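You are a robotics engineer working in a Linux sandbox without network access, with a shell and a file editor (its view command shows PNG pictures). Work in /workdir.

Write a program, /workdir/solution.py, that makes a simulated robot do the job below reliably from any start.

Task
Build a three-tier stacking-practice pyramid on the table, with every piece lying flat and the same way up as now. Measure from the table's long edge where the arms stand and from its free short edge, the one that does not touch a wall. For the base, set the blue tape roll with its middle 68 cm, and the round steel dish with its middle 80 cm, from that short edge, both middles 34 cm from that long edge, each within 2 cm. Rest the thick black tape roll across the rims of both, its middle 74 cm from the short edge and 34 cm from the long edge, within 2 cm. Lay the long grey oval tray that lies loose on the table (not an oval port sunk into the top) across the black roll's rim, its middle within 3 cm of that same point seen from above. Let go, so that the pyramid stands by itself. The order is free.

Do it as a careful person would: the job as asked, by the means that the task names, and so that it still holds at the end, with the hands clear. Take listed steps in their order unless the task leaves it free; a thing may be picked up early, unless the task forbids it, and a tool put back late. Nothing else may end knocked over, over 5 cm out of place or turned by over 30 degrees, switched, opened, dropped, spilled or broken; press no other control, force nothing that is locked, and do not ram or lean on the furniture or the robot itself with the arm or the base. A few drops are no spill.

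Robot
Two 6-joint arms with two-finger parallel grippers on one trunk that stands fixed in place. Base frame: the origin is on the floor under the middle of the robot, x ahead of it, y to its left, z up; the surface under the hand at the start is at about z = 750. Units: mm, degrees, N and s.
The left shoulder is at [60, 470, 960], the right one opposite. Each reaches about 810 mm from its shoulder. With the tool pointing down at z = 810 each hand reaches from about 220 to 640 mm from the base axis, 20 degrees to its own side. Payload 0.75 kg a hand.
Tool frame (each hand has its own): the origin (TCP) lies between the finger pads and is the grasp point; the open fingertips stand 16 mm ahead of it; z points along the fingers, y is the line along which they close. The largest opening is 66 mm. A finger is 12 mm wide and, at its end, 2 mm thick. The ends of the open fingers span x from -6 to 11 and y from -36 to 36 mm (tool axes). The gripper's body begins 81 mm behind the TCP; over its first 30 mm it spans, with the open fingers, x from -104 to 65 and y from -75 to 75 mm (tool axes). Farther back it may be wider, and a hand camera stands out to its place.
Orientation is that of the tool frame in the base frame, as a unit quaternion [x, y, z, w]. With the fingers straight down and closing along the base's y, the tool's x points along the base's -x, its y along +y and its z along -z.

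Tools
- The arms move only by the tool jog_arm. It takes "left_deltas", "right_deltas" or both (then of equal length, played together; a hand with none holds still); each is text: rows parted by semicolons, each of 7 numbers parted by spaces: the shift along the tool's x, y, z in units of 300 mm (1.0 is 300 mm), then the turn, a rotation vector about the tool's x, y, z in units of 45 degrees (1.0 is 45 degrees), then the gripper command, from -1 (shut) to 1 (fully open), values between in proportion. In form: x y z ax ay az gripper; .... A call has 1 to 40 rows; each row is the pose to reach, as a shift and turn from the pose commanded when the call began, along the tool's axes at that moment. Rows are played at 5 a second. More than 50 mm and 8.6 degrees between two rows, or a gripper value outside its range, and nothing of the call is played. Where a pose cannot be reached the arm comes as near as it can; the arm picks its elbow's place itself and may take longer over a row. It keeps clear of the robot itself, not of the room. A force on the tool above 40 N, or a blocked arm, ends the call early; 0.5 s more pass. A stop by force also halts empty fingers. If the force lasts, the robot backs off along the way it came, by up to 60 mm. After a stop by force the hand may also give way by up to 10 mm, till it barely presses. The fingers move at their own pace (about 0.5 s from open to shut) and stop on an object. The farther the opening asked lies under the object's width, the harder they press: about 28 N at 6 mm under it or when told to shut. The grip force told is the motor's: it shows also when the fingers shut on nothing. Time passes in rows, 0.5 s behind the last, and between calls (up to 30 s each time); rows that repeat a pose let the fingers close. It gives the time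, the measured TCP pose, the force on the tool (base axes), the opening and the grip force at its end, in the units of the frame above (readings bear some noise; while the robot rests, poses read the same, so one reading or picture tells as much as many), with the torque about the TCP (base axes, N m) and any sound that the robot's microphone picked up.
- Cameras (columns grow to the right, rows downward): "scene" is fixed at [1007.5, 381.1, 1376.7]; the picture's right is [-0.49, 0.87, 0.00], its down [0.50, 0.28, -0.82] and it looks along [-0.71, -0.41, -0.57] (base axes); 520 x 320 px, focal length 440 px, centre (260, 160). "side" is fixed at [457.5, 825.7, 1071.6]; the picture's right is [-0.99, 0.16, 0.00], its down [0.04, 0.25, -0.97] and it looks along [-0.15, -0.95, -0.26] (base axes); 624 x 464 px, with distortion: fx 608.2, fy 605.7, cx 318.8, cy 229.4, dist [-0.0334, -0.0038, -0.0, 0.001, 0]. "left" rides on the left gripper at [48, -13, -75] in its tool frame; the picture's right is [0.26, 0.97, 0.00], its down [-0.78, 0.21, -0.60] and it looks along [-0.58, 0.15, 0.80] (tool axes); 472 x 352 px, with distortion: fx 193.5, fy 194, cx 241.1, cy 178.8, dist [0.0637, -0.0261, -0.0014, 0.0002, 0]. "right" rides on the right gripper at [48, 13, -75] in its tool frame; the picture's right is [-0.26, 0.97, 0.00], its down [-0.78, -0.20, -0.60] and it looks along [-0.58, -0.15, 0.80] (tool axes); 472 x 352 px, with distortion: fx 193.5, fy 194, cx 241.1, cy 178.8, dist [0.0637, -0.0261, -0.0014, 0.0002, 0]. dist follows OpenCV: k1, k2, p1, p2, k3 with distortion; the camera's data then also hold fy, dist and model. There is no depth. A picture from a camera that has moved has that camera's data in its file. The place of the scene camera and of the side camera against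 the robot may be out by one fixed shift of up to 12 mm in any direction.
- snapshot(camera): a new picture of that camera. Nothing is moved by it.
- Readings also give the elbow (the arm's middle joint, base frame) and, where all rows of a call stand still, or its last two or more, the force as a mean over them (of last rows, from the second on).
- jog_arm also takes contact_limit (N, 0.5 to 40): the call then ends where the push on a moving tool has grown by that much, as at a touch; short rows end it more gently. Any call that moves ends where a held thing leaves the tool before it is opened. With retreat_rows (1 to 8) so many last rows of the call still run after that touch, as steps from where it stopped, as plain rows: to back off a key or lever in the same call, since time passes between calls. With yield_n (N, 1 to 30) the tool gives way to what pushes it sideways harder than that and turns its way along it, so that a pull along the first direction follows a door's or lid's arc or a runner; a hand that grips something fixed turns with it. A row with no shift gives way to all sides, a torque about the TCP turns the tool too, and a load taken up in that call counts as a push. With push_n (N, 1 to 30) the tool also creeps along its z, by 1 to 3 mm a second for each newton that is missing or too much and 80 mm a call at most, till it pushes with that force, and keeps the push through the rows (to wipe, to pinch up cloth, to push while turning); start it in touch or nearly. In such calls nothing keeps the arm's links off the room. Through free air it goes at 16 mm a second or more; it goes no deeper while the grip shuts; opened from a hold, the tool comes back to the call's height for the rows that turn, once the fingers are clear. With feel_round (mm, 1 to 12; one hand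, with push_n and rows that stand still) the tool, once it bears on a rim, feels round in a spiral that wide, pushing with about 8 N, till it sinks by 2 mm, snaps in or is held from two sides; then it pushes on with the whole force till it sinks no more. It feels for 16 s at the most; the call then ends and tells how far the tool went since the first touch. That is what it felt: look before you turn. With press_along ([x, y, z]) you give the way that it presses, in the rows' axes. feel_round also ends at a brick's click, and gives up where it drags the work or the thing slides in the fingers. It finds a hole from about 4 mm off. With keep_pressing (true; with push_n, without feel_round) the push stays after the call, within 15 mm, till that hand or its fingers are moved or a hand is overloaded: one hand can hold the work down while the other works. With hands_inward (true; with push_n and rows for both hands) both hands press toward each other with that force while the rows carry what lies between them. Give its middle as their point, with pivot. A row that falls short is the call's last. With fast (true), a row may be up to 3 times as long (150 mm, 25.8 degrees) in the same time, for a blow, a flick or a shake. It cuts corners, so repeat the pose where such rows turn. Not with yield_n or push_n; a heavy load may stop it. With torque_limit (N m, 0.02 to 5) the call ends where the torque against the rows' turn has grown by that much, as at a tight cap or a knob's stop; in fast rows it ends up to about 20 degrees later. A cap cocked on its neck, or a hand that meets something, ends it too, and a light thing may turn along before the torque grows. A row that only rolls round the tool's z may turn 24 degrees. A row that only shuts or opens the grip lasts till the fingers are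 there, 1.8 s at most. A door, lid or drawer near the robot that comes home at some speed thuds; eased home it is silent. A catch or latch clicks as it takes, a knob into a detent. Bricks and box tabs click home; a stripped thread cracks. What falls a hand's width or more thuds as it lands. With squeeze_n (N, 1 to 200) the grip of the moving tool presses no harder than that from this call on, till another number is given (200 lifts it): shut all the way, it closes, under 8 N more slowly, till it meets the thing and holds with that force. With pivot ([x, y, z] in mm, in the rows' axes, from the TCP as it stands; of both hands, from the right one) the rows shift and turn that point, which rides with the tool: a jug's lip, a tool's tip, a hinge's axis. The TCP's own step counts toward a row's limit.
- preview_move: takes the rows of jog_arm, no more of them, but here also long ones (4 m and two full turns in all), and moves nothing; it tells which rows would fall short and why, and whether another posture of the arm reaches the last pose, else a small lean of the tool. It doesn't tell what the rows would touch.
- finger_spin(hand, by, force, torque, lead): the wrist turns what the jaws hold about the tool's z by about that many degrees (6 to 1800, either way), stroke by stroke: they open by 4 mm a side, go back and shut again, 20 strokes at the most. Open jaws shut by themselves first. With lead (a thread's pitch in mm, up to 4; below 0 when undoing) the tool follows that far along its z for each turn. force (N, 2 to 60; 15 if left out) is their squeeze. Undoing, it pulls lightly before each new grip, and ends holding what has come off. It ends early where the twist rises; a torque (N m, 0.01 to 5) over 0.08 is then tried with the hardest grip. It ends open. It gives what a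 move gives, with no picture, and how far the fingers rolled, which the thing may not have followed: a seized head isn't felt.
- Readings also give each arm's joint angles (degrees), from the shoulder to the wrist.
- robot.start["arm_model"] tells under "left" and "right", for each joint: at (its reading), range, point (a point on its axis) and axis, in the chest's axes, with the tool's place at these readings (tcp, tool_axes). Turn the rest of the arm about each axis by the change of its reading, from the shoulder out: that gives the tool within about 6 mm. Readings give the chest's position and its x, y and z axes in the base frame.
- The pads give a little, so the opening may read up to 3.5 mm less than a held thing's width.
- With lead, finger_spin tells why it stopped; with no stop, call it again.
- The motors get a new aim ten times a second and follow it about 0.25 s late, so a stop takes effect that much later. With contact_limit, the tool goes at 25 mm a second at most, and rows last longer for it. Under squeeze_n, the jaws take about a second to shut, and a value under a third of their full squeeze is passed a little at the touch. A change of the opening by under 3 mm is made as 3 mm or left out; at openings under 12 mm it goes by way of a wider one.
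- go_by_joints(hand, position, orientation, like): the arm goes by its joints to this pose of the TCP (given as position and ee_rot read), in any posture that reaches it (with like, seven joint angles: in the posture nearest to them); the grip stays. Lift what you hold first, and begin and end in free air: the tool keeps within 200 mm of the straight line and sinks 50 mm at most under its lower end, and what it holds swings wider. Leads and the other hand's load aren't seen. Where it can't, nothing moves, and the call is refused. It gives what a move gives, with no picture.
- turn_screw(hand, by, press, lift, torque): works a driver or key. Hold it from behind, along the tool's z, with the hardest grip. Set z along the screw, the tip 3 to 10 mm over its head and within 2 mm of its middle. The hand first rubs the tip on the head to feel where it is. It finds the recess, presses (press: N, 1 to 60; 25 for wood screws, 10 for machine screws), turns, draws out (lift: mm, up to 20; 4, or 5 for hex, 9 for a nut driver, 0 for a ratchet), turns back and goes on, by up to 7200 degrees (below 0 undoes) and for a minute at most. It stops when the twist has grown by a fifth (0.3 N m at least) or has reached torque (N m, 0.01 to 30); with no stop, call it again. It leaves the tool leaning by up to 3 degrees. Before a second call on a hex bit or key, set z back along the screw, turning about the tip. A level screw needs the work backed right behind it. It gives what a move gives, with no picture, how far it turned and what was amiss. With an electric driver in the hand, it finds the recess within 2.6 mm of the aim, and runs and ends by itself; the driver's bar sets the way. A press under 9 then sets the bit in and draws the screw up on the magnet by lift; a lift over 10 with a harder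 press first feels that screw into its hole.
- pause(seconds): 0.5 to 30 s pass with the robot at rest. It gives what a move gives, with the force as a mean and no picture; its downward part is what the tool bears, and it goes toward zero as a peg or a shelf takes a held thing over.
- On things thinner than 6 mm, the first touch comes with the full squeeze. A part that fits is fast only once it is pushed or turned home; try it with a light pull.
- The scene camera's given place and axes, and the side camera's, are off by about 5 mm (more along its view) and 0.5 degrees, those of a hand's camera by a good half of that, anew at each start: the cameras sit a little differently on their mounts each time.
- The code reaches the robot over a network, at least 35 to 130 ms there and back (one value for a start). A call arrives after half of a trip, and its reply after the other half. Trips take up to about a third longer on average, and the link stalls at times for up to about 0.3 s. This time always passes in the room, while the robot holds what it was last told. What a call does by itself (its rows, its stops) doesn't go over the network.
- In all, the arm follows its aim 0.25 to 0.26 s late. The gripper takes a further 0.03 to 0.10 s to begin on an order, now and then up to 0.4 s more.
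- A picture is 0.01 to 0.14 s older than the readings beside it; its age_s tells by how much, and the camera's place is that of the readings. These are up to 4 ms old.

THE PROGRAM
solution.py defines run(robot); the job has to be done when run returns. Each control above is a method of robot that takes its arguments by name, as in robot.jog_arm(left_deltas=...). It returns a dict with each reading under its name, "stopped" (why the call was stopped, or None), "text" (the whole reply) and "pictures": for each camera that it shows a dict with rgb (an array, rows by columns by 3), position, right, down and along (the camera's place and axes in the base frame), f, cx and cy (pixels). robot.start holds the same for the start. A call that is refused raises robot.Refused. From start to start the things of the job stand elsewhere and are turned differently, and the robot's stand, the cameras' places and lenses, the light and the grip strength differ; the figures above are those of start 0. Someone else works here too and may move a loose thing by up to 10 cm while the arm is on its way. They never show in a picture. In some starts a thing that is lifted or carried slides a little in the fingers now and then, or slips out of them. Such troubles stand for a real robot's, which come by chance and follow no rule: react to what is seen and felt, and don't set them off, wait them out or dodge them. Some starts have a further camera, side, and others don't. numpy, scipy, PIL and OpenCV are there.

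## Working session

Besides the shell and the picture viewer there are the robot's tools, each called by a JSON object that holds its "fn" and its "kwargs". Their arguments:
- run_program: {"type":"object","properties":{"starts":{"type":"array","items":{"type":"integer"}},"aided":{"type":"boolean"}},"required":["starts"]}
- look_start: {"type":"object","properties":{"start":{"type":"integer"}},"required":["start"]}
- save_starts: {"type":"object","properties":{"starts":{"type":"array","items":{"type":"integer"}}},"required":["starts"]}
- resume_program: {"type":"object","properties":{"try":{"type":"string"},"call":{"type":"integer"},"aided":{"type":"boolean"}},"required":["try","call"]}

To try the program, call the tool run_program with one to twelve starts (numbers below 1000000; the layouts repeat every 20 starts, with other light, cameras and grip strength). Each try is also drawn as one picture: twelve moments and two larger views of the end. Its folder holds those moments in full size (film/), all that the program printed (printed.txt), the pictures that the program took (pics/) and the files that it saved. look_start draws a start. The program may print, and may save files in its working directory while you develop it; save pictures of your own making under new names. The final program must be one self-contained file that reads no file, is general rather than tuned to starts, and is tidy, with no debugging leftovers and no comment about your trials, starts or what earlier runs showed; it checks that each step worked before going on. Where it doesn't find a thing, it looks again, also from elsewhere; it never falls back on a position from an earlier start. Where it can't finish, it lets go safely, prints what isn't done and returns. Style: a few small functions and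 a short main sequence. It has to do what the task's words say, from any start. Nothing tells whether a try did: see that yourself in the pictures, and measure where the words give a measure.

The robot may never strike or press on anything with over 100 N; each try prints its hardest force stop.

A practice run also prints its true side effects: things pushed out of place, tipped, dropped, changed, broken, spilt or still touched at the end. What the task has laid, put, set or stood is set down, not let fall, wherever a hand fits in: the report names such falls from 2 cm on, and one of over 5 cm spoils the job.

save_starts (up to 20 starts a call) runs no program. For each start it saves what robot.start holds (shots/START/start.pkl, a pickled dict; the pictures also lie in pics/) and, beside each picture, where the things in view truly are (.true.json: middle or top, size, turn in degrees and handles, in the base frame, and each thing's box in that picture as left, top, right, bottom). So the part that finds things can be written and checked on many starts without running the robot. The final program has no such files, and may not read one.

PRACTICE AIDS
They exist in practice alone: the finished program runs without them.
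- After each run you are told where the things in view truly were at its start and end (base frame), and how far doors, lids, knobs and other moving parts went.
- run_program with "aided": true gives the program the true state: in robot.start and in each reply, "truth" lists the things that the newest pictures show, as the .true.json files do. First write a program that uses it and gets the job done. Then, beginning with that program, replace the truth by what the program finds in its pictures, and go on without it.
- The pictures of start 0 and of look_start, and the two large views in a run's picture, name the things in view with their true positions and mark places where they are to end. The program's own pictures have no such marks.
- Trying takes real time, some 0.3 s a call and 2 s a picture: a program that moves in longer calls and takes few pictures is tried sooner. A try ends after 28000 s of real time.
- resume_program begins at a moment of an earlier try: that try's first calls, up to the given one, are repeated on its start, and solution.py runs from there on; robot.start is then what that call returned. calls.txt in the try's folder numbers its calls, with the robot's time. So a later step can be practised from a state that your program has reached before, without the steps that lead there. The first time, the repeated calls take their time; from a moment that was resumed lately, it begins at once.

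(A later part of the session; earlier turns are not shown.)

View /tmp/edge.png

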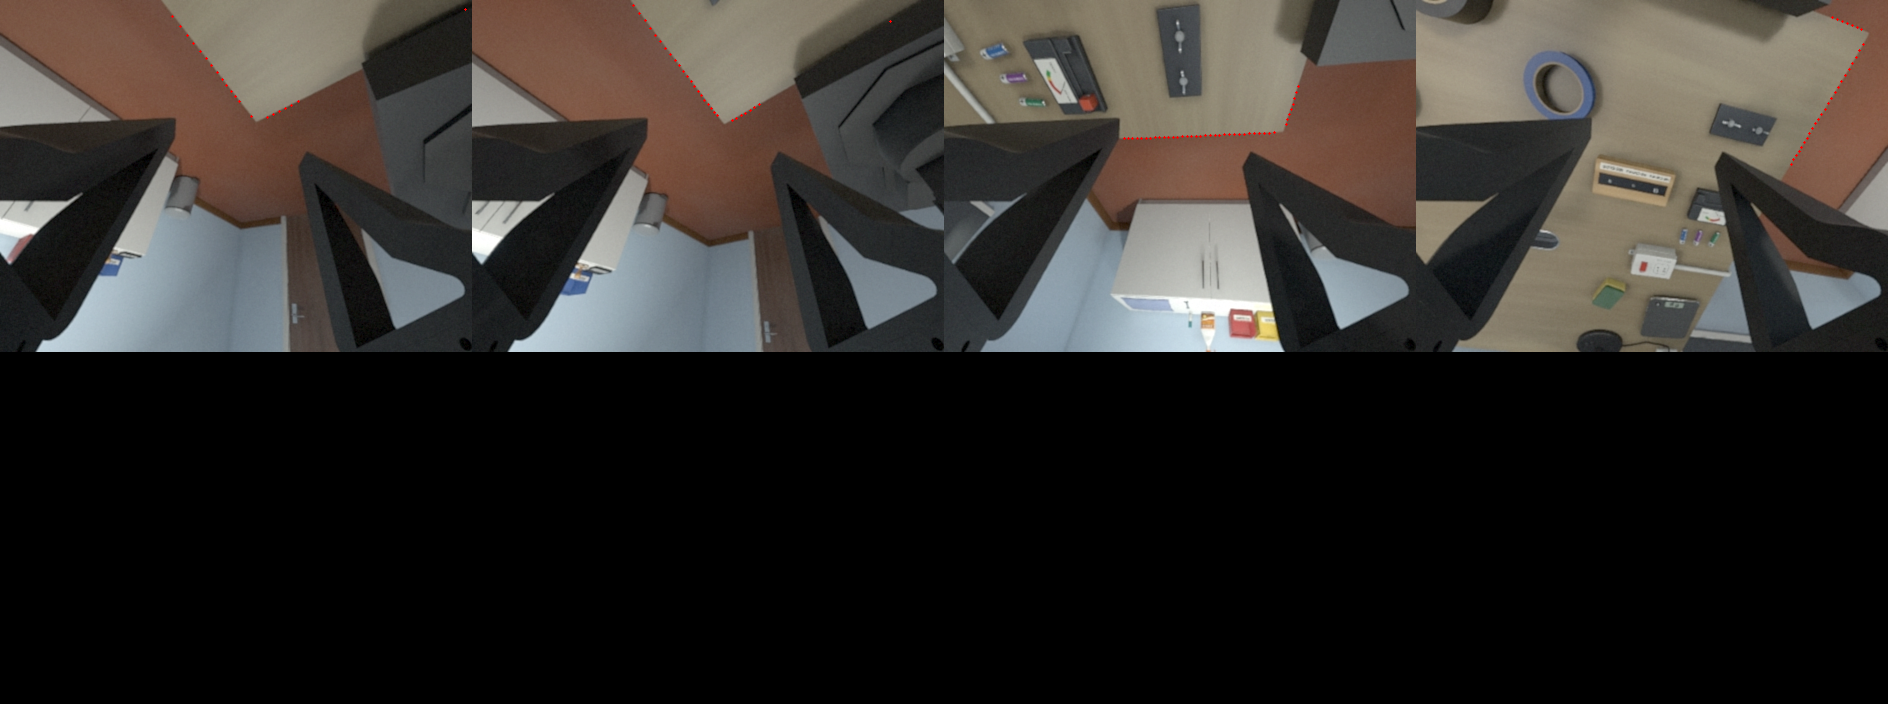

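```bash
cd /workdir && cmp solution.py dev/final_v4.py && echo same && cat dev/p2_world.py
```

```text
same


# ---------------------------------------------------------------- what is known of the room

Frame = namedtuple("Frame", "pose screws unknowns")  # a pose and the screws by which it may be wrong


class Estimate:
    """An iterated Kalman filter over the amounts of screws. Each starts at 0 with a spread of 1."""

    def __init__(self):
        self.amounts, self.spread = np.zeros(0), np.zeros((0, 0))

    def unknowns(self, number=6):
        self.amounts, self.spread = np.r_[self.amounts, np.zeros(number)], block_diag(self.spread, np.eye(number))
        return np.arange(len(self.amounts))[-number:]

    def frame(self, pose, turns, shifts):
        return Frame(pose, freedoms(pose, turns, shifts), self.unknowns())

    def pose(self, frame):
        return chain(frame.screws, self.amounts[frame.unknowns])[0] @ frame.pose

    def leeway(self, camera, body=Frame(None, np.zeros((0, 6)), np.zeros(0, int))):
        """Six screws that span what is not known of a body's pose as a camera sees it."""
        index = np.r_[camera.unknowns, body.unknowns]
        root = np.linalg.cholesky(self.spread[np.ix_(index, index)] + 1e-9 * np.eye(len(index)))
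        return np.linalg.qr(root.T @ np.vstack([-camera.screws, body.screws]), mode="r")

    def accept(self, view, body, marks, limit=30):
        """Take in marks of a body's outline, unless they are too much at odds with what is known."""
        camera, amounts = view.camera, self.amounts
        index, noise = np.r_[camera.unknowns, body.unknowns], max(1, len(marks.points) / 15)
        for _ in range(4):
            (camera_move, camera_screws), (body_move, body_screws) = (
                chain(frame.screws, amounts[frame.unknowns]) for frame in (camera, body))
            view.pose = camera_move @ camera.pose
            distance, slope = view.misfit(body_move @ body.pose, marks)
            slope = slope @ np.vstack([-camera_screws, body_screws]).T
            news = slope @ (amounts - self.amounts)[index] - distance
            shared = self.spread[:, index] @ slope.T
            weight = np.linalg.inv(slope @ shared[index] + noise * np.eye(len(news)))
            amounts = self.amounts + shared @ (weight @ news)
        accepted = news @ weight @ news < limit
        TRACE.append(news @ weight @ news)  #DEV
        if accepted:
            self.amounts, self.spread = amounts, self.spread - shared @ weight @ shared.T
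        view.pose = self.pose(camera)
        return accepted


class World(Estimate):
    """The table's corner and the pieces that are not in a hand, as the pictures so far show them."""

    def __init__(self, robot):
        super().__init__()
        self.robot, self.corner, self.bodies = robot, None, {}
        self.views, self.colours, self.scene_camera = [], {}, None
        self.arms = [Arm(self, side) for side in ("left", "right")]

    def place(self, piece):
        return self.pose(self.bodies[piece])

    def places(self, but=None):
        return {piece: self.place(piece) for piece in self.bodies if piece is not but}

    def at(self, spot):
        return self.pose(self.corner) @ spot

    def as_spot(self, pose):
        return np.linalg.inv(self.pose(self.corner)) @ pose

    def goal(self, piece):
        return self.at(pose_of([piece.goal[0], -piece.goal[1], piece.level]))

    def put(self, piece, pose):
        """Note that a piece has been set down at about this pose. It may have nudged its neighbours."""
        for other, place in {**self.places(), piece: pose}.items():
            if overlap(piece, pose, other, place, 10):
                self.bodies[other] = self.frame(place, (0.5, 0.5, 5), (6, 6, 0.7))

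    def lying_on(self, piece):
        pose = self.place(piece)
        return [other for other, place in self.places(piece).items()
                if place[2, 3] > pose[2, 3] + 6 and overlap(piece, pose, other, place, 0)]

    def add_view(self, name, view, camera):
        view.camera, view.pose = camera, self.pose(camera)
        if name not in self.colours:
            self.colours[name] = view.table_colour()
        view.refer_to(self.colours[name])
        self.views.append(view)
        return view

    def scene_view(self):
        """A picture from the fixed camera, with the arms masked."""
        view = View(self.robot.snapshot(camera="scene")["pictures"]["scene"])
        self.scene_camera = self.scene_camera or self.frame(view.pose, 0.5, 8)
        view = view.hiding(solid for arm in self.arms for solid in arm.solids())
        return self.add_view("scene", view, self.scene_camera)

    def could_rest(self, piece, pose, flat):
        """Whether a piece at this pose would be within reach, and neither float nor sink into what is under it."""
        lowest = carry(pose, hull_points(piece))[:, 2].min()
        support = max([TABLE_Z] + [place[2, 3] + other.height for other, place in self.places(piece).items()
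                                   if place[2, 3] < pose[2, 3] + 15 and overlap(piece, pose, other, place, -5)])
        return pose[0, 3] < 670 and (support if flat else TABLE_Z) - 8 < lowest < support + 8

    def seek(self, view, piece, least_share):
        """Search a view for a piece, flat or else askew: near its last place if it has one, else anywhere."""
        last, extent = (self.place(piece), 130) if piece in self.bodies else (pose_of([410, 0, TABLE_Z]), (260, 520))
        headings = heading(last) + (np.arange(-90, 90, 6) if piece.half else np.zeros(1))
        starts = [start for z in {TABLE_Z, TABLE_Z + piece.level}
                  for start in view.search(piece_outlines(piece), pose_of([*last[:2, 3], z]), extent, headings)]
        for flat, turns, shifts in ((True, (0.5, 0.5, 8), (60, 60, 0.7)), (False, 6, (30, 30, 12))):
            matches = []
            for start in starts:
                screws = np.vstack([self.leeway(view.camera), freedoms(start, turns, np.minimum(shifts, 12))])
                pose, marks, share = view.fit_piece(piece, start, screws)
                score, guess = share * view.shown(piece, pose), start if flat else pose
                if 'cands' in OPT: OPT['cands'].append((piece.name, flat, share, score, view.resembles(piece, pose), self.could_rest(piece, guess, flat), pose[:3, 3], tilt(pose)))  #DEV
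                if (share > max(least_share, 0 if flat else 0.78) and score > 0.55 and view.resembles(piece, pose)
                        and self.could_rest(piece, guess, flat)):
                    matches.append((score, guess, marks))
            if matches:
                _, guess, marks = max(matches, key=lambda match: match[0])
                if piece in self.bodies and self.accept(view, self.bodies[piece], marks):
                    return True
                body = self.frame(guess, turns, shifts)
                if self.accept(view, body, marks):
                    self.bodies[piece] = body
                    note('new body', piece.name, self.pose(body)[:3, 3], 'tilt %.1f' % tilt(self.pose(body)), 'flat' if flat else 'ASKEW', 'score %.2f least %.2f sur %.0f' % (_, least_share, TRACE[-1]))  #DEV
                    return True
        return False

    def locate(self, view, piece):
        """Measure a piece where it is expected; only a clearly better match elsewhere shows that it has moved."""
        view.pose, body = self.pose(view.camera), self.bodies.get(piece)
        rim = (self.pose(body)[2, 3] if body else TABLE_Z) + piece.height
        view = view.hiding(carry(place, hull_points(other)) for other, place in self.places(piece).items()
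                           if place[2, 3] + other.height > rim + 10)
        if not body:
            return self.seek(view, piece, 0.65)
        if view.shown(piece, self.pose(body)) < 0.25:
            return False
        _, marks, share = view.fit_piece(piece, self.pose(body), 1.5 * self.leeway(view.camera, body))
        if share > 0.8:
            return self.accept(view, body, marks) or self.seek(view, piece, 0.8)
        return self.seek(view, piece, max(0.72, share + 0.15)) or share > 0.62 and self.accept(view, body, marks, 18)

    def study(self, view, but=None):
        """Measure all that a view shows, from the top tier down. Gives the pieces found."""
        found = {piece for piece in PIECES[::-1] if piece is not but and self.locate(view, piece)}
        if self.corner:
            self.trace_edges(view)
        draw(self, view, found)  #DEV
        return found

    def bare_table(self, points):
        """Which points of a grid have been seen as bare table top."""
        for view in self.views:
            view.pose = self.pose(view.camera)
        return np.uint8(np.any([view.sample("bare", view.project(points)) > 0.99 for view in self.views], 0))

    def find_corner(self):
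        """Place the corner where the bare table top ends, and measure both edges in the pictures so far."""
        points = table_points(np.arange(-50, 500, 3), np.arange(550, 1050, 3))
        bare = points[cv2.morphologyEx(self.bare_table(points), cv2.MORPH_OPEN, np.ones((11, 11))) > 0]
        if len(bare):
            guess = pose_of([bare[:, 0].min() - 7, bare[:, 1].max() + 7, TABLE_Z])
            self.corner = self.frame(guess, (0, 0, 0.25), (15, 15, 0))
            note('corner guess', guess[:2, 3])  #DEV
            if min(sum(self.trace_edges(view) for view in self.views[::-1])) < 10:
                self.corner = None
        return self.corner is not None

    def trace_edges(self, view):
        """Measure the table's edges in a view. Gives the counts of marks on the short and on the long one."""
        view.pose, corner = self.pose(view.camera), self.pose(self.corner)
        view = view.hiding([box_points(PLINTH, (6, 40, 2))]
                           + [carry(place, hull_points(piece)) for piece, place in self.places().items()])
        eye = carry(np.linalg.inv(corner), view.pose[:3, 3])
        outlines = [outline for outline in table_outlines(eye, 6 * view.focal[0]) if len(outline.points)]
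        if outlines:
            _, marks, share = view.fit(outlines, corner, freedoms(corner, (0.5, 0.5, 1.5), (8, 8, 2)), (12, 8, 5, 3, 2))
            if share > 0.6 and self.accept(view, self.corner, marks):
                return (abs(marks.points[:, :2]) > BEVEL).sum(0)
        return np.zeros(2, int)
```

```bash
cd /workdir && cat dev/repics.py && cat dev/build.py && cat dev/p1_vision.py
```

```text
"""Replay a run without a log from its saved pictures; the arm's readings are rebuilt from the cameras' poses.
usage: repics.py RUN RUN_WITH_LOG_OF_SAME_START"""
import sys,pickle,glob,json,os
import numpy as np, sol
from PIL import Image
from sol import *
start,_=pickle.load(open(f'/workdir/runs/{sys.argv[2]}/log.pkl','rb'))
pics=[]
for f in sorted(glob.glob(f'/workdir/runs/{sys.argv[1]}/pics/*.png')):
    n=os.path.basename(f)[:-4]
    if n.startswith('000'): continue
    p=json.load(open(f[:-4]+'.json')); p['rgb']=np.array(Image.open(f).convert('RGB')); pics.append((int(n[:3]),n[4:],p))
def cam(p): return pose_of(p['position'],square([p[k] for k in ('right','down','along')]))
class R0: pass
R0.start=start; W0=World(R0); ARM={a.side:a for a in W0.arms}
MOUNT={s:np.linalg.inv(a.pose())@cam(start['pictures'][s]) for s,a in ARM.items()}
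class End(BaseException): pass
class R:
    class Refused(Exception): pass
    def __init__(s): s.start=start; s.i=0
    def snapshot(s,camera):
        if s.i>=len(pics) or pics[s.i][1]!=camera: print('diverged at',pics[s.i][:2] if s.i<len(pics) else 'end',camera); raise End
        n,c,p=pics[s.i]; s.i+=1; sol.CLOCK[0]=n
        return {'pictures':{c:p}}
robot=R()
def setj(arm,j):
    r=dict(arm.reading); J=np.zeros(7); J[arm.JOINTS]=j; r[arm.side+'_joint angles']=J
    m=start['arm_model'][arm.side]; e=np.array(m['point'][3])+start['chest position']
    r[arm.side+'_elbow']=carry(chain(arm.screws[:2],(j-arm.rest)[:2])[0],e); arm.reading=r
def step(arm,aim): setj(arm,aim); opening(arm)
def opening(arm):
    r=dict(arm.reading); r[arm.side+'_opening']=arm.opening or (17 if arm.last==52 else 2); r[arm.side+'_wrist_force']=[0,0,0]; arm.reading=r
def set_opening(arm,o): arm.last=arm.opening; arm.opening=o; opening(arm)
v0=Arm.view
def view(arm):
    if robot.i<len(pics) and pics[robot.i][1]==arm.side:
        a=ARM[arm.side]; a.limits=np.array([[-999,999]]*6)
        setj(arm,a.solve(cam(pics[robot.i][2])@np.linalg.inv(MOUNT[arm.side])))
    return v0(arm)
Arm.step,Arm.set_opening,Arm.view=step,set_opening,view
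s0=World.study
def study(w,view,but=None):
    f=s0(w,view,but)
    if w.corner:
        C=np.linalg.inv(w.pose(w.corner))
        print(sol.CLOCK[0],'corner',w.pose(w.corner)[:2,3],'%.2f'%heading(w.pose(w.corner)),' '.join('%s%s%s'%(p.name[:3],'*' if p in f else '',(C@w.place(p))[:2,3]) for p in PIECES if p in w.bodies),'sur',np.array(sol.TRACE).round())
    sol.TRACE.clear()
    return f
World.study=study
sol.VERBOSE[0]=-1
EDGE=[]
a0=World.accept
def accept(w,view,body,marks,limit=30):
    ok=a0(w,view,body,marks,limit)
    if body is w.corner and len(EDGE)<8:
        print('  edge',(abs(marks.points[:,:2])>BEVEL).sum(0),'sur %.0f'%sol.TRACE[-1],ok,w.pose(w.corner)[:3,3],'from',view.pose[:3,3])
        im=cv2.resize((255*(view.rgb/255.)**.7).astype(np.uint8),None,fx=1,fy=1)
        for u in marks.pixels: cv2.circle(im,tuple(int(v) for v in np.round(u)),1,(255,0,0),-1)
        EDGE.append(cv2.resize(im,(472,352)))
    return ok
World.accept=accept
try: w=World(robot); survey(w); build(w)
except End: pass
ims=[cv2.resize(im,(472,352)) for im in sol.DRAWN]; ims+=[0*ims[0]]*(-len(ims)%8)
for k in range(0,len(ims),8): cv2.imwrite('/tmp/r%d.jpg'%(k//8),np.vstack([np.hstack(ims[k+4*r:k+4*r+4]) for r in range(2)])[...,::-1])
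print([n for n in sol.NOTES if 'new body' in n][4:])
print([n for n in sol.NOTES if 'corner' in n])
EDGE+=[0*EDGE[0]]*(8-len(EDGE)); cv2.imwrite('/tmp/edge.png',np.vstack([np.hstack(EDGE[4*r:4*r+4]) for r in range(2)])[...,::-1])
import sys
parts=['p1_vision.py','p2_world.py','p3_arm.py','p4_plan.py','p5_job.py']
import os
src=''.join(open('/workdir/dev/'+p).read() for p in parts if os.path.exists('/workdir/dev/'+p))
mode=sys.argv[1] if len(sys.argv)>1 else 'lib'
if mode=='final':
    src=''.join(l for l in src.splitlines(True) if '#DEV' not in l)
    open('/workdir/solution.py','w').write(src)
else:
    src+=open('/workdir/dev/devlib.py').read()
    open('/workdir/dev/sol.py','w').write(src)
    if mode=='dev': open('/workdir/solution.py','w').write(src+open('/workdir/dev/tail.py').read())
print(len(src.splitlines()),'lines')
"""Build a three-tier pyramid from two tape rolls, a steel dish and an oval tray.

Every picture adds outlines of the pieces and of the table's edges to one least-squares
estimate, which holds their places and also the errors of the arms' readings.
Poses are 4 x 4 matrices in the base frame; lengths are in mm.
"""
from collections import namedtuple
from contextlib import suppress
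from copy import copy
from itertools import product

import cv2
import numpy as np
from scipy.linalg import block_diag
from scipy.spatial.transform import Rotation

WIDE_OPEN = 66
TABLE_Z = 750.0
BEVEL = 2.5  # the table's top face ends this far short of its edges
PLINTH = np.array([[-100.0, -620.0, 770.0], [170.0, 620.0, 833.0]])  # the box that carries the arms

# Seen from above, a piece is the set of points within `radius` of a line of length 2 * `half`.
# It is pinched by its wall, which lies `wall` from that line and leans out by `flare` degrees,
# with the fingertips `depth` below the rim. Its goal is given from the long and the short edge.
Piece = namedtuple("Piece", "name radius half height core wall flare depth opening goal level")
BLUE = Piece("blue tape roll", 55.8, 0, 25.1, 39.6, 47, 0, 19, 52, (340, 680), 0)
DISH = Piece("steel dish", 52.3, 0, 22.8, None, 47, 14, 15, 32, (340, 800), 0)
BLACK = Piece("black tape roll", 57.2, 0, 48.1, 39.4, 48, 0, 30, 52, (340, 740), 25)
TRAY = Piece("oval tray", 26.0, 67.5, 22.4, None, 25.5, 4, 13, 28, (340, 740), 73)
PIECES = (BLUE, DISH, BLACK, TRAY)


# ---------------------------------------------------------------- geometry

def pose_of(position=(0, 0, 0), axes=np.eye(3)):
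    pose = np.eye(4)
    pose[:3, :3], pose[:3, 3] = axes, position
    return pose


def square(axes):
    """The rotation matrix nearest to three axes that were read with few digits."""
    return Rotation.from_matrix(np.transpose(axes)).as_matrix()


def turn(axis, degrees):
    return pose_of(axes=Rotation.from_euler(axis, degrees, degrees=True).as_matrix())


def carry(pose, points):
    return points @ pose[:3, :3].T + pose[:3, 3]


def carry_all(poses, points):
    return np.einsum("nij,pj->npi", poses[:, :3, :3], points) + poses[:, None, :3, 3]


def difference(start, end):
    """The shift and the rotation vector (degrees) from one pose to another, in the first one's axes."""
    step = np.linalg.inv(start) @ end
    return step[:3, 3], Rotation.from_matrix(step[:3, :3]).as_rotvec(degrees=True)


def between(start, end, shift_step, turn_step):
    """Poses along the straight way from one pose to another, no farther apart than the given steps."""
    shift, spin = difference(start, end)
    number = int(max(np.linalg.norm(shift) / shift_step, np.linalg.norm(spin) / turn_step)) + 2
    return start @ np.array([pose_of(part * shift, Rotation.from_rotvec(part * spin, degrees=True).as_matrix())
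                             for part in np.linspace(0, 1, number)])


def raised(pose, rise):
    return pose_of([0, 0, rise]) @ pose


def backed(tool, distance):
    return tool @ pose_of([0, 0, -distance])


def heading(pose):
    """The turn about the vertical that a pose holds."""
    return np.degrees(np.arctan2(pose[1, 0] - pose[0, 1], pose[0, 0] + pose[1, 1]))


def tilt(pose):
    return np.degrees(np.arccos(np.clip(pose[2, 2], -1, 1)))


def hinges(axes, points):
    """Screws that turn by one degree about lines."""
    return np.radians(np.hstack([axes, np.cross(points, axes)]))


def freedoms(pose, turns, shifts):
    """Six screws that turn about and shift along the axes of a pose by the given amounts."""
    axes = pose[:3, :3].T
    screws = np.vstack([hinges(axes, pose[:3, 3]), np.hstack([0 * axes, axes])])
    return screws * np.r_[np.ones(3) * turns, np.ones(3) * shifts][:, None]


def chain(screws, amounts):
    """The motion made by a chain of screws, and the screws as that motion leaves them."""
    spin, slide = screws[:, :3] * amounts[:, None], screws[:, 3:] * amounts[:, None]
    angle = np.maximum(np.linalg.norm(spin, axis=1, keepdims=True), 1e-4)
    across = np.cross(spin, slide)
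    steps = np.tile(np.eye(4), (len(screws), 1, 1))
    steps[:, :3, :3] = Rotation.from_rotvec(spin).as_matrix()
    steps[:, :3, 3] = (slide + across * (1 - np.cos(angle)) / angle ** 2
                       + np.cross(spin, across) * (angle - np.sin(angle)) / angle ** 3)
    for i in range(1, len(steps)):
        steps[i] = steps[i - 1] @ steps[i]
    spin, slide = np.einsum("nij,nkj->kni", steps[:, :3, :3], screws.reshape(-1, 2, 3))
    return steps[-1], np.hstack([spin, slide + np.cross(steps[:, :3, 3], spin)])


def oval(radius, half, z, step=5.0):
    """Points and outward normals round an oval with straight sides, or round a circle."""
    arc = np.linspace(-np.pi / 2, np.pi / 2, round(np.pi * radius / step), endpoint=False)
    side = np.arange(half, -half, -step)
    angle = np.r_[arc, np.full(len(side), np.pi / 2)]
    normals = np.c_[np.cos(angle), np.sin(angle), 0 * angle]
    points = radius * normals + np.outer(np.r_[np.full(len(arc), half), side], [1, 0, 0])
    return np.vstack([points, -points]) + [0, 0, z], np.vstack([normals, -normals])


def box_points(box, counts):
    return np.array(list(product(*map(np.linspace, *box, counts))), float)


def table_points(x, y):
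    return np.dstack(np.meshgrid(x, y, TABLE_Z))


def hull_points(piece, grow=0.0, step=12.0):
    return np.vstack([oval(piece.radius + grow, piece.half, z, step)[0] for z in (0, piece.height)])


def top(piece, pose):
    return carry(pose, hull_points(piece))[:, 2].max()


def beside(piece, pose, points):
    """How far points lie outside a piece's footprint."""
    local = carry(np.linalg.inv(pose), points)
    return np.hypot(np.maximum(abs(local[..., 0]) - piece.half, 0), local[..., 1]) - piece.radius


def overlap(piece, pose, other, place, margin):
    return beside(piece, pose, carry(place, np.vstack([hull_points(other), np.zeros(3)]))).min() < margin


HAND_BASE = box_points([[-104, -75, -81], [65, 75, -81]], (6, 6, 1))


def finger_points(opening):
    """Corners of both fingers at several heights, as an array [finger, point, xyz] in the tool frame."""
    z = np.linspace(16, -68, 13)
    low, high = np.interp(z, [-68, 16], [-30, -1.5]), np.interp(z, [-68, 16], [36, 9.5])
    inner, outer = 0 * z, np.interp(z, [-68, -35, 16], [25, 24, 2.5])
    finger = np.vstack([np.c_[x, y + opening / 2, z] for x in (low, high) for y in (inner, outer)])
    return np.array([finger, finger * [1, -1, 1]])


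def hand_points(opening, grow=0.0):
    return np.vstack([*finger_points(opening + 2 * grow), HAND_BASE + np.sign(HAND_BASE) * [0, grow, 0]])


def pinch_point(piece):
    """Where the pads bear on a piece's wall, in the tool frame."""
    return np.array([4, 0, 16 - piece.depth / 2])


# ---------------------------------------------------------------- outlines in pictures

# A cue is a filter across an outline: (picture layer, offset outward, weight).
RIM = (("warm", 1, 1), ("warm", -1, -1))
SHOULDER = (("light", -1, 0.5), ("light", 1, -0.5))
BRIGHT_LINE = (("light", 0, 0.5), ("light", 2, -0.25), ("light", -2, -0.25))
LIP = BRIGHT_LINE + (("warm", 0, -1), ("warm", 2, 1))
CORE = BRIGHT_LINE + (("warm", 0, 0.3), ("warm", 2, -0.3))
SILHOUETTE = (("grey", 1, 1), ("grey", -1, -1))
BRINK = (("foreign", 1, 1), ("foreign", -1, -1))

Outline = namedtuple("Outline", "points normals tangents cue")
Marks = namedtuple("Marks", "points pixels normals noise")
Fit = namedtuple("Fit", "pose marks share")


def level_outline(points, normals, cue):
    return Outline(points, normals, np.cross([0, 0, 1], normals), cue)


def piece_outlines(piece, eye=(0, 0, 1e6)):
    """The edges of a piece's top that show from `eye`, given in the piece's frame."""
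    close = eye[2] - piece.height < 85
    step = 2.5 if close else 5
    rim, normals = oval(piece.radius, piece.half, piece.height, step)
    if not piece.core:
        return [level_outline(rim, normals, LIP)]
    near = ((eye - rim) * normals).sum(1) > 0.2 * (eye[2] - piece.height)
    return [level_outline(rim[~near], normals[~near], RIM),
            level_outline(rim[near], normals[near], SHOULDER + RIM if close else SHOULDER),
            level_outline(*oval(piece.core, 0, piece.height, step), CORE)]


def table_outlines(eye, sight):
    """The short and the long edge, from their common corner on, where `eye` is well above them on the inner side."""
    outlines = []
    for ends, number, normal in (([[20, -BEVEL, 0], [600, -BEVEL, 0]], 59, (0, 1, 0)),
                                ([[BEVEL, -20, 0], [BEVEL, -1500, 0]], 149, (-1, 0, 0))):
        points = np.linspace(*ends, number)
        points = points[(((eye - points) ** 2).sum(1) < sight * eye[2]) & (eye @ normal < 0)]
        outlines.append(level_outline(points, np.tile(normal, (len(points), 1)), BRINK))
    return outlines


def finger_outlines(opening):
    """The edges of the fingers that a hand camera sees against the background."""
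    edges = (((-1, 0, 16), (-19.1, 4.8, -35), (-1, 0, 0), 14), ((8.5, 2.5, 16), (17, 19.7, -25), (1, 0, 0), 14),
             ((0, 0, 16), (7, 0, 16), (0, 0, 1), 6))
    outlines = []
    for (start, end, normal, number), mirror in product(edges, ([1, 1, 1], [1, -1, 1])):
        points = (np.linspace(start, end, number + 1)[1:] + [0, opening / 2, 0]) * mirror
        outlines.append(Outline(points, np.tile(normal, (number, 1)), np.gradient(points, axis=0) / 4, SILHOUETTE))
    return outlines


class View:
    """A picture with its camera, its colour layers and the mask of what is hidden in it."""

    def __init__(self, picture):
        self.pose = pose_of(picture["position"], square([picture[name] for name in ("right", "down", "along")]))
        self.rgb = picture["rgb"]  #DEV
        self.focal = np.array([picture["f"], picture.get("fy", picture["f"])])
        self.centre = np.array([picture["cx"], picture["cy"]])
        self.distortion = picture.get("dist", np.zeros(5))
        red, green, blue = cv2.split(cv2.GaussianBlur(np.float32(picture["rgb"]), (0, 0), 0.8) + 8)
        self.layers = {"warm": np.log(red / blue), "rosy": np.log(red * blue / green ** 2),
                       "light": np.log(red + green + blue), "clear": np.ones_like(red)}

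    def table_colour(self):
        pixels = self.project(table_points(np.arange(280, 700, 10), np.arange(-400, 500, 10)))
        clear = self.sample("clear", pixels) > 0.99
        return {name: np.median(self.sample(name, pixels)[clear]) for name in ("warm", "rosy", "light")}

    def refer_to(self, table_colour):
        """Express all colours relative to the bare table's."""
        for name, value in table_colour.items():
            self.layers[name] = self.layers[name] - value
        self.layers["grey"] = np.exp(self.layers["light"])
        self.layers["wooden"] = self.layers["warm"] + 0.15 * self.layers["light"]
        self.layers["foreign"] = np.hypot(self.layers["warm"], self.layers["rosy"])
        bare = (self.layers["foreign"] < 0.11) & (self.layers["light"] > -0.6) & (self.layers["clear"] > 0)
        self.layers["bare"] = cv2.erode(np.float32(bare), np.ones((3, 3)))

    def project(self, points):
        local = (points - self.pose[:3, 3]) @ self.pose[:3, :3]
        depth = np.maximum(local[..., 2], 0.55 * np.hypot(local[..., 0], local[..., 1]) + 1e-3)
        x, y = local[..., 0] / depth, local[..., 1] / depth
        k1, k2, p1, p2, k3 = self.distortion
        r2 = x * x + y * y
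        scale = 1 + r2 * (k1 + r2 * (k2 + r2 * k3))
        return np.stack([x * scale + 2 * p1 * x * y + p2 * (r2 + 2 * x * x),
                         y * scale + 2 * p2 * x * y + p1 * (r2 + 2 * y * y)], -1) * self.focal + self.centre

    def sample(self, layer, pixels):
        grid = np.float32(pixels).reshape(len(pixels), -1, 2)
        return cv2.remap(self.layers[layer], grid, None, cv2.INTER_LINEAR).reshape(pixels.shape[:-1])

    def fit_piece(self, piece, start, screws, guess=0):
        outlines = piece_outlines(piece, carry(np.linalg.inv(start), self.pose[:3, 3]))
        return self.fit(outlines, start, screws, guess=guess)

    def shown(self, piece, pose):
        """The share of a piece's rim that is in sight, and neither too far off nor at too low an angle."""
        rim = carry(pose, piece_outlines(piece)[0].points)
        distance = np.linalg.norm(rim - self.pose[:3, 3], axis=1)
        slant = (self.pose[2, 3] - rim[:, 2]) / distance
        return np.mean(self.sample("clear", self.project(rim)) * (slant > 0.3) * (slant * self.focal[0] > distance / 6))

    def resembles(self, piece, pose):
        """Whether the colours within an outline are those of the piece."""
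        def ring(radius, below=0, layer="warm", percentile=50):
            pixels = self.project(carry(pose, oval(radius, piece.half, piece.height - below)[0]))
            values = self.sample(layer, pixels)[self.sample("clear", pixels) > 0.99]
            return np.percentile(values, percentile) if len(values) else np.nan

        face, middle = ring(piece.radius - 7), 0.3 * piece.radius
        if piece is BLUE:
            return face < -0.62
        if piece is BLACK:
            return -0.62 < face < min(-0.15, ring(piece.core) - 0.1)
        has_floor = ring(middle, 10) < -0.18 and ring(middle, 10, "light") > -0.8
        stands_out = ring(piece.wall - 2.5, 13, "wooden", 80) < -0.09  # a sunk port shows no outer wall
        return -0.65 < face < -0.18 and has_floor and stands_out

    def hiding(self, solids, margin=3):
        """A copy of this view in which the given convex solids are masked."""
        clear = self.layers["clear"].copy()
        for points in solids:
            ahead = (points - self.pose[:3, 3]) @ self.pose[:3, 2] > 1
            if ahead.any():
                hull = cv2.convexHull(np.int32(np.round(self.project(points[ahead]))))
                cv2.fillConvexPoly(clear, hull, 0)
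                cv2.polylines(clear, [hull], True, 0, 2 * margin)
        view = copy(self)
        view.layers = {**self.layers, "clear": clear}
        return view

    def misfit(self, pose, marks):
        """Distances of an outline from its marks, in units of their noise, and their change per screw."""
        points = carry(pose, marks.points)
        nudged = points + np.vstack([np.zeros(3), 0.1 * np.eye(3)])[:, None]
        distance = ((self.project(nudged) - marks.pixels) * marks.normals).sum(-1) / marks.noise
        slope = (distance[1:] - distance[0]).T / 0.1
        return distance[0], np.hstack([np.cross(points, slope), slope])

    def trace(self, outlines, pose, reach):
        """Seek an outline within `reach` of its expected place. Gives the marks and the count in sight."""
        found, in_sight = [], 0
        for points, normals, tangents, cue in outlines:
            if not len(points):
                continue
            pixels, outward, onward = (self.project(carry(pose, points + step)) for step in (0, normals, tangents))
            across = (onward - pixels)[:, ::-1] * [1, -1]
            across /= np.linalg.norm(across, axis=1, keepdims=True) + 1e-9
            zoom = ((outward - pixels) * across).sum(1, keepdims=True)
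            across *= np.sign(zoom)
            unit = across * np.maximum(1, 1.1 * abs(zoom))
            steps = np.linspace(-reach, reach, 8 * int(reach) + 1)
            line = pixels[:, None] + steps[:, None] * unit[:, None]
            response = sum(weight * self.sample(layer, line + offset * unit[:, None])
                           for layer, offset, weight in cue)
            clear = np.minimum(*(self.sample("clear", line + side * unit[:, None]) for side in (-2, 2))) > 0.99
            best = np.argmax(response * clear * (1 - 0.4 * (steps / reach) ** 2), axis=1)
            rows, inner = np.arange(len(best)), np.clip(best, 1, len(steps) - 2)
            good = (response[rows, best] > 0.06) & clear[rows, inner - 1] & clear[rows, inner + 1] & (best == inner)
            in_sight += clear[:, len(steps) // 2].sum()
            found.append((points[good], line[rows, best][good], across[good], np.hypot(0.45, 0.5 * zoom[good, 0])))
        return Marks(*(np.concatenate(part) for part in zip(*found))), in_sight

    def fit(self, outlines, start, screws, reaches=(5, 4, 3, 2, 2), guess=0):
        """Move outlines onto the picture. Gives the pose, the marks that fit, and their share of those in sight."""
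        amounts = np.zeros(len(screws)) + guess
        pose = chain(screws, amounts)[0] @ start
        for reach in reaches:
            marks, in_sight = self.trace(outlines, pose, reach)
            if len(marks.points) < 8:
                return Fit(pose, marks, 0.0)
            for _ in range(3):
                distance, slope = self.misfit(pose, marks)
                slope = slope @ screws.T
                weighted = slope.T * 0.3 / (1 + (distance / reach) ** 2)
                amounts -= np.linalg.solve(weighted @ slope + np.eye(len(screws)), weighted @ distance + amounts)
                pose = chain(screws, amounts)[0] @ start
        good = abs(self.misfit(pose, marks)[0]) < 2
        return Fit(pose, Marks(*(part[good] for part in marks)), good.sum() / max(in_sight, 1))

    def search(self, outlines, plane, extent, headings, number=3, cell=2.5):
        """The poses in a plane, within `extent` of its origin, at which outlines match the picture best."""
        layer = outlines[0].cue[-1][0]
        points = np.vstack([outline.points for outline in outlines])
        normals = np.vstack([outline.normals * (-1 if outline.cue is CORE else 1) for outline in outlines])
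        size = int(np.hypot(points[:, 0], points[:, 1]).max() / cell) + 1
        span = np.int32(np.ones(2) * extent / cell)
        x, y = np.meshgrid(*(cell * np.arange(-n - size, n + size + 1) for n in span))
        pixels = self.project(carry(plane, np.dstack([x, y, 0 * x + points[0, 2]])))
        clear = cv2.erode(np.float32(self.sample("clear", pixels) > 0.99), np.ones((5, 5)))
        slope = np.dstack(np.gradient(cv2.GaussianBlur(self.sample(layer, pixels), (0, 0), 1.0), cell)[::-1])
        slope *= clear[..., None] / np.sqrt((slope ** 2).sum(2, keepdims=True) + 0.015 ** 2)
        scores = []
        for angle in headings:
            columns, rows = np.int32(np.round(carry(turn("z", angle), points)[:, :2] / cell)).T + size
            stencil = np.zeros((2 * size + 1, 2 * size + 1, 3), np.float32)
            np.add.at(stencil, (rows, columns), carry(turn("z", angle), normals) + [0, 0, 1])
            in_sight = cv2.matchTemplate(clear, stencil[..., 2], cv2.TM_CCORR)
            scores.append(cv2.matchTemplate(np.float32(slope), stencil[..., :2], cv2.TM_CCORR)
                          / (0.6 * in_sight + 0.4 * len(points)))
        score, angle, poses = np.max(scores, 0), np.argmax(scores, 0), []
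        while len(poses) < number and score.max() > 0.15:
            row, column = np.unravel_index(score.argmax(), score.shape)
            shift = pose_of([*(cell * ([column, row] - span)), 0])
            poses.append(plane @ shift @ turn("z", headings[angle[row, column]]))
            cv2.circle(score, (int(column), int(row)), int(25 / cell), 0, -1)
        return poses
```

```bash
cd /workdir && cat dev/p3_arm.py
```

```text
# ---------------------------------------------------------------- the arms

class Mishap(Exception):
    """A step did not go as planned."""


class Arm:
    """One arm. Its poses are true ones: what it reads, corrected by the errors estimated so far."""

    JOINTS = [0, 1, 3, 4, 5, 6]
    JOINT_ERRORS = np.array([1.2, 0.8, 0.8, 3.5, 1.5, 3.5])
    SLACK = np.array([0.08, 1.0, 0.45, 0.05, 0.2, 0.05])  # by this much friction makes each joint trail its command
    EASY_REACH, REACH = 555, 592  # from the shoulder to the wrist

    def __init__(self, world, side):
        self.world, self.side, self.reading = world, side, world.robot.start
        model, chest = self.reading["arm_model"][side], np.array(self.reading["chest position"])
        self.rest, self.limits, axes, points = (np.array(model[key])[self.JOINTS]
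                                                for key in ("at", "range", "axis", "point"))
        self.screws, self.shoulder = hinges(axes, points + chest), points[1] + chest
        self.rest_pose = pose_of(model["tcp"] + chest, square(model["tool_axes"]))
        self.wrist = carry(np.linalg.inv(self.rest_pose), points[4] + chest)
        self.errors, self.mount, self.wobble = world.unknowns(12), world.unknowns(), world.unknowns()
        self.opening, self.lead = WIDE_OPEN, np.zeros(6)
        self.hold = np.eye(4)  # the pose of a held piece in the tool's frame

    def read(self, name):
        return self.reading[f"{self.side}_{name}"]

    def holds(self):
        return self.opening == 0 and self.read("opening") > 0.7

    def joints(self):
        return np.array(self.read("joint angles"))[self.JOINTS]

    def forward(self, joints):
        move, screws = chain(self.screws, joints - self.rest)
        return move @ self.rest_pose, screws

    def frame(self, joints):
        """The tool with its errors: a wobble that is new in each picture, the arm's stand, the joints' zeros."""
        pose, screws = self.forward(joints)
        screws = np.vstack([freedoms(pose, 0.25, 1.2), freedoms(pose_of(self.shoulder), 0.5, 5),
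                            screws * self.JOINT_ERRORS[:, None]])
        return Frame(pose, screws, np.r_[self.wobble, self.errors])

    def pose(self, joints=None):
        return self.world.pose(self.frame(self.joints() if joints is None else joints))

    def solids(self):
        """Rough convex shapes round the fingers, the hand and the two long links."""
        tool, cube = self.pose(), box_points([[-40] * 3, [40] * 3], (2, 2, 2))
        shoulder, elbow, wrist = cube + self.shoulder, cube + self.read("elbow"), cube + carry(tool, self.wrist)
        links = [(shoulder, elbow), (elbow, wrist), (wrist, carry(tool, HAND_BASE))]
        return [*carry(tool, finger_points(self.read("opening"))), *map(np.vstack, links)]

    def stretch(self, poses):
        return np.linalg.norm(carry_all(poses, self.wrist[None])[:, 0] - self.shoulder, axis=1)

    def solve(self, goal):
        """The joint angles that bring the tool to a pose."""
        joints = self.rest
        for _ in range(30):
            pose, screws = self.pose(joints), self.forward(joints)[1]
            shift, spin = (pose[:3, :3] @ part for part in difference(pose, goal))
            slope = np.hstack([screws[:, :3], screws[:, 3:] + np.cross(screws[:, :3], pose[:3, 3])])
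            step = np.linalg.lstsq(slope.T, np.r_[np.radians(spin), shift], rcond=None)[0]
            joints = (joints + step * min(1, 25 / abs(step).max()) + 180) % 360 - 180
            if abs(step).max() < 0.03 and ((self.limits - joints[:, None]) * [-1, 1]).min() > 5:
                return joints
        raise Mishap(f"the {self.side} hand cannot reach its aim")

    def route(self, start, end):
        """Joint angles from one posture to another, in steps that make rows of a modest size."""
        poses = [self.forward(joints)[0] for joints in np.linspace(start, end, 9)]
        steps = np.linalg.norm([difference(*pair) for pair in zip(poses, poses[1:])], axis=2)
        return np.linspace(start, end, int(8 * (steps / (25, 6)).max()) + 2)

    def play(self, poses):
        """Make the moves from the first pose to the others. Tells whether they ran to their end."""
        rows = [np.r_[shift / 300, spin / 45, self.opening / 33 - 1]
                for shift, spin in (difference(poses[0], pose) for pose in poses[1:])]
        text = ";".join(" ".join(f"{value:.5f}" for value in row) for row in rows)
        try:
            self.reading = self.world.robot.jog_arm(**{self.side + "_deltas": text})
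        except self.world.robot.Refused as refusal:
            raise Mishap(f"a move of the {self.side} arm was refused ({refusal})") from refusal
        if self.reading["stopped"]: note('STOPPED', self.reading["stopped"], self.read("wrist_force"))  #DEV
        return not self.reading["stopped"]

    def set_opening(self, opening):
        self.opening = opening
        self.play([np.eye(4)] * 4)

    def stopped_by_friction(self):
        """In a stretched arm, the joints' friction reads as a large force along the arm."""
        line = carry(self.pose(), self.wrist) - self.shoulder
        return "force" in self.reading["stopped"] and abs(line @ self.read("wrist_force")) > 28 * np.linalg.norm(line)

    def step(self, aim):
        """Move the joints to these angles, with the command leading each in its direction of travel."""
        for _ in range(4):
            now = self.joints()
            way = np.sign(np.where(abs(aim - now) > 0.2, aim - now, self.lead))
            lead = way * np.maximum(way * self.lead, self.SLACK)
            route = [*self.route(now + self.lead, now + lead)[:-1], *self.route(now + lead, aim + lead), aim + lead]
            poses = [self.forward(joints)[0] for joints in route]
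            if all(self.play(poses[i:i + 26]) for i in range(0, len(poses) - 1, 25)):
                trail = np.where(abs(aim - now) > 6, 0, aim + lead - self.joints())
                self.lead = way * np.maximum(way * trail, self.SLACK)
                return
            self.lead = np.zeros(6)
            if not self.stopped_by_friction():
                break
        raise Mishap(f"the {self.side} arm was {self.reading['stopped']}")

    def go(self, goal, within=10.0):
        """Move to a pose, and correct as long as that helps. Gives the distance that is left."""
        error = np.inf
        for _ in range(4):
            self.step(self.solve(goal))
            shift, spin = np.linalg.norm(difference(self.pose(), goal), axis=1)
            note('  go', self.side, goal[:3, 3], 'err', self.pose()[:3, 3] - goal[:3, 3], '%.1f' % spin, 'F', self.read("wrist_force"), 'r%.0f' % self.stretch(goal[None])[0], 'lead', self.lead, level=1)  #DEV
            before, error = error, max(shift, 2 * spin)
            if error < within or error > 0.7 * before or self.read("wrist_force")[2] > 18:
                break
        return shift

    def view(self):
        """A picture from the hand's camera, with the fingers masked."""
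        view = View(self.world.robot.snapshot(camera=self.side)["pictures"][self.side])
        self.wobble = self.world.unknowns()
        tool, mount = self.frame(self.joints()), freedoms(view.pose, 0.35, 3)
        camera = Frame(view.pose, np.vstack([tool.screws, mount]), np.r_[tool.unknowns, self.mount])
        if self.side not in self.world.colours:
            self.find_fingers(view, tool.pose, Frame(view.pose, mount, self.mount))
        view.pose = self.world.pose(camera)
        view = view.hiding(carry(self.pose(), finger_points(self.read("opening"))), 4)
        return self.world.add_view(self.side, view, camera)

    def find_fingers(self, view, tool, camera):
        """Measure how the camera sits against the fingers."""
        view = view.hiding([])
        view.camera = camera
        view.refer_to(view.hiding(carry(tool, finger_points(WIDE_OPEN)), 10).table_colour())
        outlines = finger_outlines(self.read("opening"))
        _, marks, share = view.fit(outlines, tool, freedoms(tool, 0.3, 3), (16, 12, 8, 5, 3, 2))
        if share > 0.5:
            self.world.accept(view, self.world.frame(tool, 0.2, 0.3), marks)
```

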